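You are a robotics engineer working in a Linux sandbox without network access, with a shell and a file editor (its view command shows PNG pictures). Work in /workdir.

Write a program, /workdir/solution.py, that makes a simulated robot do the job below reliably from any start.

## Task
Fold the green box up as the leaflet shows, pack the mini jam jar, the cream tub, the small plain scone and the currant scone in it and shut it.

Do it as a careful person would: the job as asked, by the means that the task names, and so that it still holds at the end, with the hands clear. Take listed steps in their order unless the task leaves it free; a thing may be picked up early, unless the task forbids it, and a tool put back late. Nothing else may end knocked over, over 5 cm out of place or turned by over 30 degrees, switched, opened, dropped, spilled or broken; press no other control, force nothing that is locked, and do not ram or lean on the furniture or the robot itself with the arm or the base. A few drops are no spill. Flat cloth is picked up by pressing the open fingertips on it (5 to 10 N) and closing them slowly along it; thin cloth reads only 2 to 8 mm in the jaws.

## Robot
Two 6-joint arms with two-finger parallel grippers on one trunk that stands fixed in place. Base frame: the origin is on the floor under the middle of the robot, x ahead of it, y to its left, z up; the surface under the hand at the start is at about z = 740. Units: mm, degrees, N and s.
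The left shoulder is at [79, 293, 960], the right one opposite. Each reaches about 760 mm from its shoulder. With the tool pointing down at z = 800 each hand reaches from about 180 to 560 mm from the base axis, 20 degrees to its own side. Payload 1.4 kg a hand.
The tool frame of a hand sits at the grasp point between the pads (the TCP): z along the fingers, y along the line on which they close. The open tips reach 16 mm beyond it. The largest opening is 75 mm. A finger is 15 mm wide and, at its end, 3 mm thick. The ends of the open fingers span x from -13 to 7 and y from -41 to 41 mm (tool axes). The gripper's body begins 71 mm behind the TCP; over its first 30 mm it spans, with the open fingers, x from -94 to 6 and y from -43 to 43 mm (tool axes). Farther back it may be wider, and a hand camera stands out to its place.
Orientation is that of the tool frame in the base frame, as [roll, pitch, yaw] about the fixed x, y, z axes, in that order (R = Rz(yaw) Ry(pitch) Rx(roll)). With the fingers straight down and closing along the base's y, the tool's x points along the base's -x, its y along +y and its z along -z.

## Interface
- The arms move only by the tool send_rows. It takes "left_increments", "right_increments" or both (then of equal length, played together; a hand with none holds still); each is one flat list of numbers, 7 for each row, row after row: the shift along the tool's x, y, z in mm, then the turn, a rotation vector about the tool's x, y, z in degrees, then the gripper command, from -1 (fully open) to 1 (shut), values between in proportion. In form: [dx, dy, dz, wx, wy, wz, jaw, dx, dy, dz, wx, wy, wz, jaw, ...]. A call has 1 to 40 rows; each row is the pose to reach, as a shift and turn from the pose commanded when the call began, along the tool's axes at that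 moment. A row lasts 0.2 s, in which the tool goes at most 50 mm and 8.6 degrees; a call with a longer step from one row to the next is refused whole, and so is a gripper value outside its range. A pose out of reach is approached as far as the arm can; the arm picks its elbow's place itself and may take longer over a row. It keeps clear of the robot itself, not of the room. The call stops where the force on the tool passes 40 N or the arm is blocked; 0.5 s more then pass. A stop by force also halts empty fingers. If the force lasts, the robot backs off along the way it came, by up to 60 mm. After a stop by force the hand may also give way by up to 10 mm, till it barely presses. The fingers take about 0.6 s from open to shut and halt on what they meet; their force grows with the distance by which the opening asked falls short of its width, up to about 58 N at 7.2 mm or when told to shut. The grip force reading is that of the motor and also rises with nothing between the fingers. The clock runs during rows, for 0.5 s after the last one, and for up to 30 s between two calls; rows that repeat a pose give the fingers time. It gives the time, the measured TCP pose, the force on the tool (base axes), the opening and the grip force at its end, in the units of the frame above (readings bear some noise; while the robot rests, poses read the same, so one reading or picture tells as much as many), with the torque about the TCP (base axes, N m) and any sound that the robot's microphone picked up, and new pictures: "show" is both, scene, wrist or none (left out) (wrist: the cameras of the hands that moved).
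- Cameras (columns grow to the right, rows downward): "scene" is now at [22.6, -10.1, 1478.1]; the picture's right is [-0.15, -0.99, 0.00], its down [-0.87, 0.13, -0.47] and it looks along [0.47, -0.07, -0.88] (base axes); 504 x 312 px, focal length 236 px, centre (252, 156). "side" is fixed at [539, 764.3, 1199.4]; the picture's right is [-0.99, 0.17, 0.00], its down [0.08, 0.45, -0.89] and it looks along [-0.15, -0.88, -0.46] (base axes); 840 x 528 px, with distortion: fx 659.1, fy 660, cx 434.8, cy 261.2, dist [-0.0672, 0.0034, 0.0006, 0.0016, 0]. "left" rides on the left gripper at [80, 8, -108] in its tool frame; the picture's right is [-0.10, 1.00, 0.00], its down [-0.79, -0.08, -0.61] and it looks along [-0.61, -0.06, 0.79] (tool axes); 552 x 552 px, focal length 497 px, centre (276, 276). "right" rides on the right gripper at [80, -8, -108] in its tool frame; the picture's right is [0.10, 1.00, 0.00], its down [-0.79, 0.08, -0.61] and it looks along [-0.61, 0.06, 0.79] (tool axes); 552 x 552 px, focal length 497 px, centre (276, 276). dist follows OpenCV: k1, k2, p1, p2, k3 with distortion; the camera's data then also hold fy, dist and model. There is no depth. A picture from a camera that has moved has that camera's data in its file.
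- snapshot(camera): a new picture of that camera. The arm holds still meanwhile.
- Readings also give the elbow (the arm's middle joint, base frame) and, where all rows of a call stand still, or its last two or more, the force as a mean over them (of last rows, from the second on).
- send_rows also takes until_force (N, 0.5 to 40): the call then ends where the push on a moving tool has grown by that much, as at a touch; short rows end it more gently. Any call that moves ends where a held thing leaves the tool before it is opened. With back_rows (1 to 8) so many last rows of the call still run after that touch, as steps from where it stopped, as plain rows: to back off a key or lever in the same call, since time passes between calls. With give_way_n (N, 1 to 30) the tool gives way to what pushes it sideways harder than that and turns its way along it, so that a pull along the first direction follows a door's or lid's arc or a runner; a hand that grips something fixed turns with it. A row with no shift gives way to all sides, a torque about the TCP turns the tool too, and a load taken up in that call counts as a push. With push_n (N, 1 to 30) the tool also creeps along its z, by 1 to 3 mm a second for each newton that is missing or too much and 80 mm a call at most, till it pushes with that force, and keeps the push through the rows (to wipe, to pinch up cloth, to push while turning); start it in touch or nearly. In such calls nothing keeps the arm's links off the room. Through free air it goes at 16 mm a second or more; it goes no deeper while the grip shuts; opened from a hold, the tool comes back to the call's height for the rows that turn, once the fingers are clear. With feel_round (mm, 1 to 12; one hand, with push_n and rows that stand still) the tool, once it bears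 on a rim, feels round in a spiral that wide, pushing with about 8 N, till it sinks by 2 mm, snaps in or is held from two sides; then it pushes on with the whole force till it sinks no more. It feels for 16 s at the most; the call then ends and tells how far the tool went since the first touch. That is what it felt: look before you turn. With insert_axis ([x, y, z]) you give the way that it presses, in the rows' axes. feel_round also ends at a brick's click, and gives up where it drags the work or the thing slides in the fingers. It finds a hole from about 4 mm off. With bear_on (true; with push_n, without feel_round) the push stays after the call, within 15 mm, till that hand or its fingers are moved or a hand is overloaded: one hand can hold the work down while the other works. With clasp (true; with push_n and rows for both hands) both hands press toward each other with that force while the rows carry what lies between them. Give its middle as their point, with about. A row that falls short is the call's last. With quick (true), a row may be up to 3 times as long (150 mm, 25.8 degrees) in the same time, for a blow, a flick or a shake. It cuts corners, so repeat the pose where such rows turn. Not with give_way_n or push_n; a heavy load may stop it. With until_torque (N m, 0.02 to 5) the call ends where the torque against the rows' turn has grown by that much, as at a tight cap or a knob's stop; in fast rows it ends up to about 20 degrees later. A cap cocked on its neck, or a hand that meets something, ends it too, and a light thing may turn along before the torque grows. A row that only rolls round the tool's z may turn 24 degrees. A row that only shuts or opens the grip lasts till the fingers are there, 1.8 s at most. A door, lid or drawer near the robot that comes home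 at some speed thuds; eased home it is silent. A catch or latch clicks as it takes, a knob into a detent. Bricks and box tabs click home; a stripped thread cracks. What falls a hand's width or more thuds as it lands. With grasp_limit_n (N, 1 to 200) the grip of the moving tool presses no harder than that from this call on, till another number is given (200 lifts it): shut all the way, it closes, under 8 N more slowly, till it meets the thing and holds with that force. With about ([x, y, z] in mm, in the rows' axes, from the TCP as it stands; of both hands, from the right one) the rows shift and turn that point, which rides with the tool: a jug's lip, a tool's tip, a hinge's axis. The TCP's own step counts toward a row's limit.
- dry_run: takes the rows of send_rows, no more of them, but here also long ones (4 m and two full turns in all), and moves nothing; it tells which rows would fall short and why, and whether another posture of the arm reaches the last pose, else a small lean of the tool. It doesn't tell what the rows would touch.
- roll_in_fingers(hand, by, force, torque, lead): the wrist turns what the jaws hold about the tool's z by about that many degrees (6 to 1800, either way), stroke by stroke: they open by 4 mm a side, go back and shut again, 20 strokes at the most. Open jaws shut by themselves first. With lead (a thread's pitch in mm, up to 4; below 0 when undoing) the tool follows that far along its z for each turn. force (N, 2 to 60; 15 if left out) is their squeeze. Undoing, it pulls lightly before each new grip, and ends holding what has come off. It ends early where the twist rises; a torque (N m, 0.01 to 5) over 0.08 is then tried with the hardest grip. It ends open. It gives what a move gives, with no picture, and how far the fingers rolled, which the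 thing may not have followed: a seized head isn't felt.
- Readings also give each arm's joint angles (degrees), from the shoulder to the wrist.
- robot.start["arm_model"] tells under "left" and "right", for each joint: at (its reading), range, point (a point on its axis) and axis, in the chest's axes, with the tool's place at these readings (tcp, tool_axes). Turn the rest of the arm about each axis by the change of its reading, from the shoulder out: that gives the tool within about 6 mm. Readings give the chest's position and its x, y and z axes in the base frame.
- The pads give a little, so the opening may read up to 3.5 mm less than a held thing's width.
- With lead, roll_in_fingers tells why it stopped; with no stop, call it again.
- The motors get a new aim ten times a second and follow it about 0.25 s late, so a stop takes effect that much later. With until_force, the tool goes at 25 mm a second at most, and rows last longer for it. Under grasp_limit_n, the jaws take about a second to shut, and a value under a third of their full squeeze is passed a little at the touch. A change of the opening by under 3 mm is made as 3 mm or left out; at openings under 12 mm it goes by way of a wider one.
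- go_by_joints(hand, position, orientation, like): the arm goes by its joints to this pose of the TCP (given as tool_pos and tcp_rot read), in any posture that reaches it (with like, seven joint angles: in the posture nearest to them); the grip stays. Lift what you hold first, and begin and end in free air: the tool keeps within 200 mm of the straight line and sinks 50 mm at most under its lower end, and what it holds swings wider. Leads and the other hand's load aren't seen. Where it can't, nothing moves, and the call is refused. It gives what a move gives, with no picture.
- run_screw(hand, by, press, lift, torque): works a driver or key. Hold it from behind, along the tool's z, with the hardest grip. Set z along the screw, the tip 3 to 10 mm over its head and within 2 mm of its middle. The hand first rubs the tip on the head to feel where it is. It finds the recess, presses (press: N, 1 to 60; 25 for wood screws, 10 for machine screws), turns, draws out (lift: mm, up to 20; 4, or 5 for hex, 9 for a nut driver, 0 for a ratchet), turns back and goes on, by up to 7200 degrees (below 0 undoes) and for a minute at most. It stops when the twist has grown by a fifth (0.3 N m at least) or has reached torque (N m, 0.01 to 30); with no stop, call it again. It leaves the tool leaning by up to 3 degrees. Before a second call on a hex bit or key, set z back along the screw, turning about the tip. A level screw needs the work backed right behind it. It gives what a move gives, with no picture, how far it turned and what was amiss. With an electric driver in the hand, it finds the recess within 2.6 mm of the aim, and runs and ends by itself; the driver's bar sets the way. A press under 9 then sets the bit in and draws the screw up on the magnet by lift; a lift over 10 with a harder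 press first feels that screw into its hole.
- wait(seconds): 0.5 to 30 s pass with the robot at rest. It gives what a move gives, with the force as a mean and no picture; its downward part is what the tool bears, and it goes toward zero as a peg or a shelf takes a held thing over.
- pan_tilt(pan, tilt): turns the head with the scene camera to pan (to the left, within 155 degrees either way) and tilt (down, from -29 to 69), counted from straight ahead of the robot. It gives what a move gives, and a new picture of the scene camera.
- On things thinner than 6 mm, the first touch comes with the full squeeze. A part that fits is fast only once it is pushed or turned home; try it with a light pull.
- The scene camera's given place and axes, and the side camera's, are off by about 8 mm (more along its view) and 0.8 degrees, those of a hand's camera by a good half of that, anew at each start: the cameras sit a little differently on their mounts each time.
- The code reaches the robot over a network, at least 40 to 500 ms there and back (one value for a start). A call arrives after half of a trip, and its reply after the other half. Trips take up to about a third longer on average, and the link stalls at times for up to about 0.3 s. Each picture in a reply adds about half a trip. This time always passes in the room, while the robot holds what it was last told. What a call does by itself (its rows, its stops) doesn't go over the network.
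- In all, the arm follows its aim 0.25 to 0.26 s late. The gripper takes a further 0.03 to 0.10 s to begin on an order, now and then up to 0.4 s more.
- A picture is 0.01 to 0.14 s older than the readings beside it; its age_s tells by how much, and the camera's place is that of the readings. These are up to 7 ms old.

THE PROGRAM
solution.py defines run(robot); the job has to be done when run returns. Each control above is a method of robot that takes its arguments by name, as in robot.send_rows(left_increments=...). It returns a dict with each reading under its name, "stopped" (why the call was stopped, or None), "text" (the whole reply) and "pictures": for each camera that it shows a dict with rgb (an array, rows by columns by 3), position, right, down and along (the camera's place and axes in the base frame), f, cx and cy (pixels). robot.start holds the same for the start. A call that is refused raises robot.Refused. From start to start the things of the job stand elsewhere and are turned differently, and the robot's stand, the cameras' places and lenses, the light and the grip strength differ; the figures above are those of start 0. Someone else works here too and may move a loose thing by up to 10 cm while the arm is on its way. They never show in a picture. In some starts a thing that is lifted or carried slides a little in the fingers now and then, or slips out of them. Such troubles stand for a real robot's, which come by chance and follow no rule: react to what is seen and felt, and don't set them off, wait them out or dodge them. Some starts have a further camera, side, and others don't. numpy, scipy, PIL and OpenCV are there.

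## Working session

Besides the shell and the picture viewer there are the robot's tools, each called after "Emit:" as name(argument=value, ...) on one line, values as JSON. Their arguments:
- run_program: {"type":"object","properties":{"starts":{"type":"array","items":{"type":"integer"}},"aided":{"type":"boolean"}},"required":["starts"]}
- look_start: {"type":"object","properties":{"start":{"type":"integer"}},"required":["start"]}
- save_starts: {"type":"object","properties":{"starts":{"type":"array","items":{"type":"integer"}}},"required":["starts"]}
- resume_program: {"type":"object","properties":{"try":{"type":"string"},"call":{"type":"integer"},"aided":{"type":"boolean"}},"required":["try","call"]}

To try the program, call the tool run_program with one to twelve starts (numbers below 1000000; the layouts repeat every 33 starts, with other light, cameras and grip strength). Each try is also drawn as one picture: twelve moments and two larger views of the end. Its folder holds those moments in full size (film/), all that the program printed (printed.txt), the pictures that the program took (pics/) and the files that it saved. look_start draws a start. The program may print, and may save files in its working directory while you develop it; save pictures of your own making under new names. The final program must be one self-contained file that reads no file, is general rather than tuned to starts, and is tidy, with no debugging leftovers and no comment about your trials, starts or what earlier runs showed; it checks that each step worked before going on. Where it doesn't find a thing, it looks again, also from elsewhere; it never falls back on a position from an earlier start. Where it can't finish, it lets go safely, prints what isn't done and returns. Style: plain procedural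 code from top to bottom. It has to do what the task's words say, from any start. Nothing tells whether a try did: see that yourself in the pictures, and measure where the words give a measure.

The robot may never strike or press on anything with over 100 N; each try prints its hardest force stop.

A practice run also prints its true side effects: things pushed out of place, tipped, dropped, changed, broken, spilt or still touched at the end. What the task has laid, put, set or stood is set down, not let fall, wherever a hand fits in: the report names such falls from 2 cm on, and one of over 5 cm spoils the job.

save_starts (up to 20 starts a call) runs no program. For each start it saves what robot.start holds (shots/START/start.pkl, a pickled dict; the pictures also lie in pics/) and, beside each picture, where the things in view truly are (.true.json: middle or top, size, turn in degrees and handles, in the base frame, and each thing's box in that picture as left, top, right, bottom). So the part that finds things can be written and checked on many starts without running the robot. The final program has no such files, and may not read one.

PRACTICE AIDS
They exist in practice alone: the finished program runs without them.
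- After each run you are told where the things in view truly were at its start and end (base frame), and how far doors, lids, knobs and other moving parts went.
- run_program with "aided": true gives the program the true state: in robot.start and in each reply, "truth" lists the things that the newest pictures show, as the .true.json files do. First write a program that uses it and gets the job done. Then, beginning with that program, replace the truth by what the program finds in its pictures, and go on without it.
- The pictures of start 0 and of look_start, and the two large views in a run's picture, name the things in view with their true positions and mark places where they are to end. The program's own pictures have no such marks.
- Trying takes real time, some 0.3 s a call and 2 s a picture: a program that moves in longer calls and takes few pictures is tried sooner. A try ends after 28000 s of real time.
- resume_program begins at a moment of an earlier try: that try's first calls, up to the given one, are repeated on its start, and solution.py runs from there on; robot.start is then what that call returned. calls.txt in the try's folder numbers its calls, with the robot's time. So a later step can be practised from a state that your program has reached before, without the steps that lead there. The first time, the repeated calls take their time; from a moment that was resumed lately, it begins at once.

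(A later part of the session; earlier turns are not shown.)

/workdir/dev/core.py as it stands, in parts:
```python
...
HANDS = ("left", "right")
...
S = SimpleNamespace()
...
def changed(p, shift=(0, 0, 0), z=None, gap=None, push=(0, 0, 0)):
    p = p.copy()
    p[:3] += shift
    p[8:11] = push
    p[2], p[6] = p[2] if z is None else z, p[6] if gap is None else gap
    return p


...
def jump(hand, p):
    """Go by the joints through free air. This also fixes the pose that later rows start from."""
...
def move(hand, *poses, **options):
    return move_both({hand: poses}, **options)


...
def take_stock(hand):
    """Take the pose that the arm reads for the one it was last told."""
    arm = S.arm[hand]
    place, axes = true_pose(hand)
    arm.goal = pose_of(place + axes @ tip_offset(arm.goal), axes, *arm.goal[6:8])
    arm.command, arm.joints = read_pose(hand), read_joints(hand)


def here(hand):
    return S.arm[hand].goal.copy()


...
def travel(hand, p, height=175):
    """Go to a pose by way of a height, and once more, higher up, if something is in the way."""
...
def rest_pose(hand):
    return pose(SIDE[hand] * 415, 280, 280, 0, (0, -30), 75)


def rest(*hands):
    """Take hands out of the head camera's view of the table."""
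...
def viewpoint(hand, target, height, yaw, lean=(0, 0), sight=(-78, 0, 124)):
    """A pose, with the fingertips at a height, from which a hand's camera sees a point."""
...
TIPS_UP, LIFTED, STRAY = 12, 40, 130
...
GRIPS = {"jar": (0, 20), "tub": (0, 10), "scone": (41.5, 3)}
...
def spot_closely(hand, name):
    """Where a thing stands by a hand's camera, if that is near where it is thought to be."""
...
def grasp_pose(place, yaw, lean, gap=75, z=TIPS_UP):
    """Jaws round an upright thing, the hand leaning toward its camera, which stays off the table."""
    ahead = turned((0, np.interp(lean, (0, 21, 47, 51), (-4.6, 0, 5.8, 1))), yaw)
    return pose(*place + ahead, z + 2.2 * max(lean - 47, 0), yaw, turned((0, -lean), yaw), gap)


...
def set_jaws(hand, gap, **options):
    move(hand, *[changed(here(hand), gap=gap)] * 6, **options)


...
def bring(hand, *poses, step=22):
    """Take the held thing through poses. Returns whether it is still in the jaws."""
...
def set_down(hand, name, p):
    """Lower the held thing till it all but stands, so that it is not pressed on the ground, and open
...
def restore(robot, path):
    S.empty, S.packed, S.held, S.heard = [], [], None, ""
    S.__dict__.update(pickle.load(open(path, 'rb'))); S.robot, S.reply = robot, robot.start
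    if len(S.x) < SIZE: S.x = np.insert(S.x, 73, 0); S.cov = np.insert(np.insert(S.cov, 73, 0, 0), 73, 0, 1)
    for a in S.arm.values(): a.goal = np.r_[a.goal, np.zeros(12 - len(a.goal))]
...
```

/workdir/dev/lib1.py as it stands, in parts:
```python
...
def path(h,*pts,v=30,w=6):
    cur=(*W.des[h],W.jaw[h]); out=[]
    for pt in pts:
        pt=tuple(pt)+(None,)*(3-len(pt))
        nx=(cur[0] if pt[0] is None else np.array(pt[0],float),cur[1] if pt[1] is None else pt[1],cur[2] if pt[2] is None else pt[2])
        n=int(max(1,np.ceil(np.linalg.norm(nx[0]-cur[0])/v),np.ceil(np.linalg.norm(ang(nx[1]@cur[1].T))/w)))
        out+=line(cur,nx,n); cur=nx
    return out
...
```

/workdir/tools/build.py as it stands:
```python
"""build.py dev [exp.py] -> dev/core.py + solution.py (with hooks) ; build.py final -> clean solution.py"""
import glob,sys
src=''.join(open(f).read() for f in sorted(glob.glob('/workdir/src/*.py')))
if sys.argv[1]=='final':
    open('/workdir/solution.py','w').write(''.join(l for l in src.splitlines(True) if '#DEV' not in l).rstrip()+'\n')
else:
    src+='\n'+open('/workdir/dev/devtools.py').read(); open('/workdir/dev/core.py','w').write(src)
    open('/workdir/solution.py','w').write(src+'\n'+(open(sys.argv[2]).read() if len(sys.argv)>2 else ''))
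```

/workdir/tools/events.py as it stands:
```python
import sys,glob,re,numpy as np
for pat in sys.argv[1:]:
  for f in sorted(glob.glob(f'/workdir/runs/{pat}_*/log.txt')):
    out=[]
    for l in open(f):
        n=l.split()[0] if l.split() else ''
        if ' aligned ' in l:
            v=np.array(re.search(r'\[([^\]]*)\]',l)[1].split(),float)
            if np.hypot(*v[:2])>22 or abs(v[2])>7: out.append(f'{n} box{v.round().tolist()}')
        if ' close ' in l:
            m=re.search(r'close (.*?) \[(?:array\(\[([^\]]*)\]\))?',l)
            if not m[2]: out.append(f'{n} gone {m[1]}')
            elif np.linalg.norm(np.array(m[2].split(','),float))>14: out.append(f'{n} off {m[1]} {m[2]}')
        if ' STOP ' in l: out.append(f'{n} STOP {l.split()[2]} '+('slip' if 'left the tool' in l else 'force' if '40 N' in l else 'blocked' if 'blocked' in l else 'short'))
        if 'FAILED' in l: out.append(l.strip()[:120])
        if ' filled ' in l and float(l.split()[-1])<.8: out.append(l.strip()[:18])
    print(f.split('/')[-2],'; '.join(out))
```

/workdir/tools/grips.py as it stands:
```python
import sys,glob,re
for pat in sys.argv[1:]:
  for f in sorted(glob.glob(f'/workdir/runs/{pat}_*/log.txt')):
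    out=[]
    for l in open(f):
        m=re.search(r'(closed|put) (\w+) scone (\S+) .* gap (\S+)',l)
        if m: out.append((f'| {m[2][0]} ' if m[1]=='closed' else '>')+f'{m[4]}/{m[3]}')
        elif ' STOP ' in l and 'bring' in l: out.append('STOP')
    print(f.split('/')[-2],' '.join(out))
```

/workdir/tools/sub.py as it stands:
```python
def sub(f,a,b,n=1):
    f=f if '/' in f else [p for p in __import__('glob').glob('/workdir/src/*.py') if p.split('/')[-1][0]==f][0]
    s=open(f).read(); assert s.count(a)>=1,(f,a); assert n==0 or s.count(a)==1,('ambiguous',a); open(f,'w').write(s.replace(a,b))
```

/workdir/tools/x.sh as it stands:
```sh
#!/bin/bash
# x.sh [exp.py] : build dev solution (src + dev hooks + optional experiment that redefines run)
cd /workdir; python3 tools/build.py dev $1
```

Emit:
resume_program(try="139_start2241", call=371)

```text
start 2241: the program ran to its end; ended at 1042 s after 157 calls; force stops 0; side effects: tea fruit broken; picture: runs/149_start2241/film.png
truly, at the start (base frame, mm): green box middle [410.0, 76.0, 741.0], turned -123.0 degrees; mini jam jar middle [512.0, -274.0, 761.0], turned 15.0 degrees; green box inside top [413.0, 73.0, 743.0], turned -123.0 degrees; cream tub middle [630.0, -213.0, 757.0], turned -10.0 degrees; small plain scone middle [700.0, 181.0, 758.0], turned -36.0 degrees; currant scone middle [569.0, 355.0, 758.0], turned 56.0 degrees; green box right inner wall middle [297.0, -100.0, 741.0], turned to 0.0 degrees (shut 90.0, open 0.0); green box right wall top middle [316.0, -70.0, 741.0], turned to 0.0 degrees (shut 90.0, open 0.0); green box right outer wall middle [336.0, -39.0, 741.0], turned to 0.0 degrees (shut 90.0, open 0.0); green box right back ear middle [419.0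, -82.0, 741.0], turned to 0.0 degrees (shut 90.0, open 0.0); green box front wall middle [330.0, 127.0, 741.0], turned to 0.0 degrees (shut 90.0, open 0.0); green box right front ear middle [262.0, 19.0, 741.0], turned to -0.0 degrees (shut 90.0, open 0.0); green box left front ear middle [400.0, 233.0, 741.0], turned to -0.0 degrees (shut 90.0, open 0.0); green box right lid wing middle [505.0, -124.0, 741.0], turned to 0.0 degrees (shut 90.0, open 0.0); green box left outer wall middle [483.0, 190.0, 741.0], turned to 0.0 degrees (shut 90.0, open 0.0); green box back wall middle [489.0, 24.0, 741.0], turned to -0.0 degrees (shut 90.0, open 0.0)
truly, at the end (base frame, mm): green box middle [400.0, 8.0, 741.0], turned -89.0 degrees; mini jam jar middle [423.0, -11.0, 764.0], turned 13.0 degrees; green box inside top [404.0, 8.0, 743.0], turned -89.0 degrees; cream tub middle [419.0, 50.0, 760.0], turned -15.0 degrees; small plain scone middle [380.0, -33.0, 761.0], turned -26.0 degrees; currant scone middle [566.0, 353.0, 758.0], turned 56.0 degrees; gingerbread chimney middle [499.0, 437.0, 784.0], turned -90.0 degrees; doorway gable middle [599.0, 520.0, 815.0], turned -90.0 degrees; gingerbread roof panel middle [549.0, 520.0, 798.0], turned -90.0 degrees; pointed fir biscuit middle [449.0, 472.0, 791.0], turned -90.0 degrees; striped candy cane middle [399.0, 434.0, 786.0], turned -90.0 degrees; slotted biscuit stand middle [499.0, 520.0, 751.0], turned -90.0 degrees; gingerbread side wall middle [499.0, 551.0, 784.0], turned -90.0 degrees; green box left lid wing middle [461.0, 126.0, 868.0], turned to 0.0 degrees (shut 90.0, open 0.0); flat-topped fir biscuit middle [449.0, 568.0, 785.0], turned -90.0 degrees; green box left wall top middle [398.0, 108.0,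 808.0], turned to 82.0 degrees (shut 90.0, open 0.0)
truly, parts that move: green box right inner wall turns from 90 (shut) to 0 (open) degrees: 0 at the start, 0 to 0 on the way, 0 at the end; green box right wall top turns from 90 (shut) to 0 (open) degrees: 0 at the start, 0 to 0 on the way, 0 at the end; green box right outer wall turns from 90 (shut) to 0 (open) degrees: 0 at the start, 0 to 0 on the way, 0 at the end; green box right back ear turns from 90 (shut) to 0 (open) degrees: 0 at the start, 0 to 0 on the way, 0 at the end; green box front wall turns from 90 (shut) to 0 (open) degrees: 0 at the start, 0 to 0 on the way, 0 at the end; green box right front ear turns from 90 (shut) to 0 (open) degrees: -0 at the start, -0 to -0 on the way, -0 at the end; green box left front ear turns from 90 (shut) to 0 (open) degrees: -0 at the start, -0 to -0 on the way, -0 at the end; green box right lid wing turns from 90 (shut) to 0 (open) degrees: 0 at the start, 0 to 0 on the way, 0 at the end
[-351.9  563.5] [ 0.3 -0.7  1. ] [ 0.4 -1.9 -1.6] [ 0.5 -2.  -2.3] 2.6 43.2/2.1  43.2/2.3
[-352.5  564.5] [ 1.1 -0.2  0.8] [ 1.1 -2.7 -2.6] [0.8 0.1 0.9] 4.3 41.7/3.6 * 41.7/3.4
[-352.5  573.5] [1.6 0.5 1.1] [ 2.  -1.2 -2.9] [ 1.9 -1.7 -3.1] 2.7 43.4/1.8  43.4/2.7
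[-352.2  572.1] [0.7 1.  2.9] [0.8 0.8 2.9] [1.  4.4 7.6] 3.8 41.9/3.0 * 41.9/2.6
[-351.7  581.8] [ 1.4 -1.4 -4.4] [ 1.5  0.  -7.5] [ 2.  -0.9 -7.2] 2.7 41.9/2.9  41.9/3.3
[-351.2  577.3] [ 0.2 -2.6 -3.8] [ 1.2 -2.3 -4.7] [ 1.2 -2.7 -5.9] 2.9 41.9/2.6  41.9/2.6
[-351.1  573.9] [1.1 1.5 1.3] [ 1.2 -0.2 -1.3] [ 1.2 -2.8 -3.5] 4.2 41.4/1.3 * 41.4/1.3
[-350.4  565.3] [0.4 0.6 1.9] [ 0.2 -1.3 -2.4] [ 0.4 -0.8 -2.1] 4.0 41.5/1.3 * 41.5/1.4
[-350.3  565.6] [0.4 0.5 2.3] [ 0.8 -1.8 -0.9] [0.4 0.9 0.3] 4.2 41.2/1.1 * 41.2/0.9
[-350.7  567.4] [ 0.8 -0.3  2.3] [1.1 0.8 2.6] [0.5 2.2 3.5] 3.7 41.4/1.3 * 41.4/1.4
[-350.8  570.1] [1.1 0.5 1.8] [ 1.1 -1.3 -2.4] [ 0.7 -0.8 -1.6] 4.0 41.5/1.3 * 41.5/1.6
[-341.5  548.2] [0.1 2.1 2.5] [-0.4  1.4  1.8] [-0.7 -0.3 -1.1] 3.6 41.5/0.6 * 41.5/1.4
[-348.2  552.2] [1.  0.2 1.5] [ 1.  -0.6 -0.8] [ 0.8 -0.4  0.2] 3.9 40.0/1.9 * 40.0/1.7
[-349.2  556.5] [0.5 0.4 2.2] [ 0.5 -0.9 -0.9] [ 0.4 -0.7 -1.8] 4.2 41.4/1.5 * 41.4/1.2
```

```bash
cd /workdir && cat > exp/e30.py <<'E'
GRIPS["scone"] = (41.5, 2.4)
def run(robot):
    restore(robot, '/workdir/runs/139_start2241/packed3.pkl')
    for h in HANDS: take_stock(h)
    S.arm['left'].goal[6] = 75
    hand, name = 'left', 'second scone'
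    move(hand, changed(here(hand), z=170))
    for h in HANDS: jump(h, rest_pose(h))
    def rd(r): return f"{r['left_finger_gap']}/{r['left_grasp_force']}"
    home, out = S.things[name].copy(), []
    for k in range(24):
        yaw, lean = 96, 28
        travel(hand, viewpoint(hand, np.r_[S.things[name], 30], 150, yaw, sight=(-45, 0, 124)))
        S.things[name] = spot_closely(hand, name)
        p = grasp_pose(S.things[name], yaw, lean)
        travel(hand, changed(p, z=58), 100)
        move(hand, p, step=12)
        t, n = S.reply['clock'], S.calls
        set_jaws(hand, GRIPS["scone"][0], grasp_limit_n=GRIPS["scone"][1])
        a, n = f"{S.reply['clock'] - t:.1f}s " + rd(S.reply) + '*' * (S.calls - n - 1), S.calls
        kept = bring(hand, changed(p, z=LIFTED), step=12)
        out.append(a + '>' + rd(S.reply) + '*' * (S.calls - n - 1) + ('' if kept else 'LOST'))
        set_down(hand, name, grasp_pose(home, yaw, lean)); S.things[name] = home
        rest(hand)
    print(*out, sep=' | ')
E
tools/x.sh exp/e30.py
```

```text
(no output)
```

Emit:
resume_program(try="139_start2241", call=371)

```text
start 2241: the program ran to its end; ended at 1433 s after 315 calls; force stops 0; side effects: none; picture: runs/150_start2241/film.png
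truly, at the start (base frame, mm): green box middle [410.0, 76.0, 741.0], turned -123.0 degrees; mini jam jar middle [512.0, -274.0, 761.0], turned 15.0 degrees; green box inside top [413.0, 73.0, 743.0], turned -123.0 degrees; cream tub middle [630.0, -213.0, 757.0], turned -10.0 degrees; small plain scone middle [700.0, 181.0, 758.0], turned -36.0 degrees; currant scone middle [569.0, 355.0, 758.0], turned 56.0 degrees; green box right inner wall middle [297.0, -100.0, 741.0], turned to 0.0 degrees (shut 90.0, open 0.0); green box right wall top middle [316.0, -70.0, 741.0], turned to 0.0 degrees (shut 90.0, open 0.0); green box right outer wall middle [336.0, -39.0, 741.0], turned to 0.0 degrees (shut 90.0, open 0.0); green box right back ear middle [419.0, -82.0, 741.0], turned to 0.0 degrees (shut 90.0, open 0.0); green box front wall middle [330.0, 127.0, 741.0], turned to 0.0 degrees (shut 90.0, open 0.0); green box right front ear middle [262.0, 19.0, 741.0], turned to -0.0 degrees (shut 90.0, open 0.0); green box left front ear middle [400.0, 233.0, 741.0], turned to -0.0 degrees (shut 90.0, open 0.0); green box right lid wing middle [505.0, -124.0, 741.0], turned to 0.0 degrees (shut 90.0, open 0.0); green box left outer wall middle [483.0, 190.0, 741.0], turned to 0.0 degrees (shut 90.0, open 0.0); green box back wall middle [489.0, 24.0, 741.0], turned to -0.0 degrees (shut 90.0, open 0.0)
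truly, at the end (base frame, mm): green box middle [400.0, 8.0, 741.0], turned -89.0 degrees; mini jam jar middle [423.0, -11.0, 764.0], turned 13.0 degrees; green box inside top [404.0, 8.0, 743.0], turned -89.0 degrees; cream tub middle [419.0, 50.0, 760.0], turned -15.0 degrees; small plain scone middle [380.0, -33.0, 761.0], turned -26.0 degrees; currant scone middle [571.0, 357.0, 758.0], turned 62.0 degrees; striped candy cane middle [399.0, 434.0, 786.0], turned -90.0 degrees; gingerbread fence middle [399.0, 518.0, 770.0], turned -90.0 degrees; pointed fir biscuit middle [449.0, 472.0, 791.0], turned -90.0 degrees; gingerbread chimney middle [499.0, 437.0, 784.0], turned -90.0 degrees; red door biscuit middle [399.0, 601.0, 777.0], turned -90.0 degrees; flat-topped fir biscuit middle [449.0, 568.0, 785.0], turned -90.0 degrees; gingerbread side wall middle [499.0, 551.0, 784.0], turned -90.0 degrees; slotted biscuit stand middle [499.0, 520.0, 751.0], turned -90.0 degrees; gingerbread roof panel middle [549.0, 520.0, 798.0], turned -90.0 degrees; green box left lid wing middle [461.0, 126.0, 868.0], turned to 0.0 degrees (shut 90.0, open 0.0)
truly, parts that move: green box right inner wall turns from 90 (shut) to 0 (open) degrees: 0 at the start, 0 to 0 on the way, 0 at the end; green box right wall top turns from 90 (shut) to 0 (open) degrees: 0 at the start, 0 to 0 on the way, 0 at the end; green box right outer wall turns from 90 (shut) to 0 (open) degrees: 0 at the start, 0 to 0 on the way, 0 at the end; green box right back ear turns from 90 (shut) to 0 (open) degrees: 0 at the start, 0 to 0 on the way, 0 at the end; green box front wall turns from 90 (shut) to 0 (open) degrees: 0 at the start, 0 to 0 on the way, 0 at the end; green box right front ear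 turns from 90 (shut) to 0 (open) degrees: -0 at the start, -0 to -0 on the way, -0 at the end; green box left front ear turns from 90 (shut) to 0 (open) degrees: -0 at the start, -0 to -0 on the way, -0 at the end; green box right lid wing turns from 90 (shut) to 0 (open) degrees: 0 at the start, 0 to 0 on the way, 0 at the end
3.7s 43.2/2.0>43.2/2.1 | 5.3s 41.1/4.0*>41.1/4.3 | 3.6s 43.6/2.1>43.6/1.9 | 4.7s 41.2/3.3*>41.2/3.4 | 4.6s 41.1/3.5*>41.1/4.4 | 3.7s 42.8/1.9>42.8/2.0 | 3.7s 43.2/2.2>43.2/2.3 | 4.6s 40.9/3.7*>40.9/3.8 | 3.7s 41.9/3.0>41.9/2.9 | 3.7s 42.4/2.2>42.4/2.3 | 3.5s 43.0/1.8>42.9/1.9 | 3.7s 42.4/1.9>42.4/2.6 | 4.6s 40.8/4.2*>40.8/3.7 | 3.7s 42.4/2.5>42.4/2.8 | 4.8s 41.4/3.0*>41.4/2.8 | 3.7s 42.9/2.4>42.9/1.9 | 4.9s 40.5/3.8*>40.5/3.7 | 3.6s 43.0/2.2>43.0/1.8 | 3.5s 43.5/1.3>43.5/2.1 | 4.5s 40.6/3.9*>40.6/4.2 | 3.7s 41.7/3.0>41.7/3.3 | 3.6s 42.3/2.6>42.3/2.7 | 3.7s 42.9/2.2>42.9/2.5 | 3.7s 43.4/2.4>43.4/1.9
```

```bash
cd /workdir && python3 tools/grips.py 115 | cut -c1-220; python3 tools/events.py 115 | cut -c1-200; grep -n "GRIPS\|grasp_limit" src_115/*.py | cut -c1-170; grep -h RES runs/114_*/log.txt | cut -c1-110 | head -14;  grep -h RES runs/116_*/log.txt | cut -c1-110 | head -8
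```

```text
115_start684 | f 41.1/3.6 >41.1/3.9 | s 44.5/1.6 >44.5/1.8 | s 43.9/2.1 >44.2/2.2 | f 43.5/1.8 >43.5/2.2
115_start685 | f 41.2/3.9 >41.2/4.7 | s 42.0/3.3 >42.0/2.8 | s 41.8/3.2 >41.8/3.1 | f 43.5/2.6 >43.5/3.2
115_start686 | s 44.3/1.8 >44.3/1.5 | f 44.3/1.0 >44.3/1.1 | f 40.7/4.7 >40.7/4.4 | s 43.9/1.9 >44.3/2.3
115_start687 | f 44.4/1.6 >44.4/1.1 | s 40.9/4.2 >40.9/4.3
115_start688 | f 44.4/2.1 >44.4/1.7 | f 40.7/4.2 >40.7/4.6 | s 43.9/1.9 >43.9/2.0
115_start689 | f 39.7/5.5 >39.7/6.0 | s 43.2/2.5 >43.2/2.3 | s 44.5/1.4 >37.1/4.8 STOP | f 44.2/1.5 >44.2/1.3 | s 38.1/3.7 >38.1/3.7
115_start690 | s 40.9/3.8 >40.9/3.9 | f 43.0/2.8 >43.0/1.9 | s 41.6/3.7 >41.6/3.6
115_start691 | f 38.5/5.8 >38.5/5.8 | s 41.7/3.8 >41.7/2.8 | f 41.5/2.9 >41.5/2.3 | s 43.0/2.3 >43.0/2.4
115_start692 | f 41.2/4.2 >41.2/3.5 | s 40.6/3.8 >40.6/4.0 | f 44.1/1.9 >44.1/1.4 | s 43.8/1.2 >43.8/1.3
115_start711 | f 44.5/1.7 >44.5/1.6 | s 44.0/1.3 >44.0/2.1 | f 41.7/2.9 >41.7/4.3
115_start716 | f 41.0/2.8 >41.0/3.1 | s 41.6/2.6 >41.6/2.7 | s 43.0/2.5 >43.0/2.1 | f 42.2/2.8 >42.2/2.9
115_start722 | f 44.5/1.2 >40.3/5.3 | s 40.7/4.0 >40.7/4.1 | s 41.0/4.0 >41.0/3.5 | f 43.1/2.4 >43.1/1.7 | s 43.5/1.8 >43.3/1.5
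115_start684 
115_start685 
115_start686 
115_start687 
115_start688 
115_start689 #85 STOP carry/bring slip
115_start690 
115_start691 
115_start692 
115_start711 
115_start716 
115_start722 
src_115/f_carry.py:124:GRIPS = {"jar": 20, "tub": 10, "scone": 2}
src_115/f_carry.py:255:        set_jaws(hand, 0, grasp_limit_n=GRIPS[THINGS[name]])
src_115/f_carry.py:260:    set_jaws(hand, 75, grasp_limit_n=200)
src_115/f_carry.py:303:    set_jaws(hand, 2 * KINDS[THINGS[name]][0] + 10, grasp_limit_n=200)
src_115/g_fold.py:434:        move(hand, *[seat_pose(hand, 17, 0)] * 6, grasp_limit_n=200)
src_115/g_fold.py:435:        move(hand, *[seat_pose(hand, 17, 0)] * 2, grasp_limit_n=6)
src_115/g_fold.py:444:        move(hand, seat_pose(hand, 14, 0, 8), step=10, grasp_limit_n=200)
src_115/h_shut.py:270:    move(hand, changed(here(hand)), p, p, p, eased(hand, changed(p, z=max(p[2], 170))), step=20, grasp_limit_n=200)
#48 RES f 42.0/3.3 42.0/2.7 42.0/2.5 42.0/2.1 42.0/2.8 42.0/2.7 42.0/2.1
#62 RES s 41.8/2.2 41.8/2.1 41.8/2.4 41.8/2.3 41.8/2.9 41.8/3.2 41.5/2.0
#76 RES f 41.8/3.1 41.8/2.5 41.8/2.6 41.8/3.1 41.8/2.2 41.8/3.7 41.8/3.2
#90 RES s 41.8/2.5 41.8/2.9 41.8/2.5 41.8/3.0 41.8/2.2 41.8/2.8 41.8/2.5
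#105 RES f 42.0/3.4 41.8/2.3 41.8/2.4 41.8/2.4 41.8/2.9 41.8/2.5 41.8/2.4
#120 RES s 40.8/3.8 40.8/3.4 40.8/3.4 40.8/3.1 40.8/3.5 40.8/3.5 40.8/3.0
#135 RES f 42.0/2.7 42.0/2.3 42.0/2.5 42.0/2.9 42.0/3.0 42.0/2.3 42.0/2.3
#149 RES s 42.7/3.2 42.5/2.3 42.5/2.1 42.5/1.9 42.5/2.3 42.5/1.8 42.5/1.3
```

```bash
cd /workdir && python3 - <<'E'
import sys; sys.path.insert(0,'tools')
from sub import sub
sub('f','"scone": (41.5, 3)}','"scone": (41.5, 2.4)}')
sub('f','''# For each kind of thing, the opening that the jaws go for and the force that they may use. They pass
# a small force by some newtons, and a scone dents at 7, so its grip is kept light by the opening.''',
'''# For each kind of thing, the opening that the jaws go for and the force that they may use. They close in
# steps of 3 mm and so pass a small force by some newtons, and a scone dents at 7.''')
E
tools/x.sh
```

```text
(no output)
```

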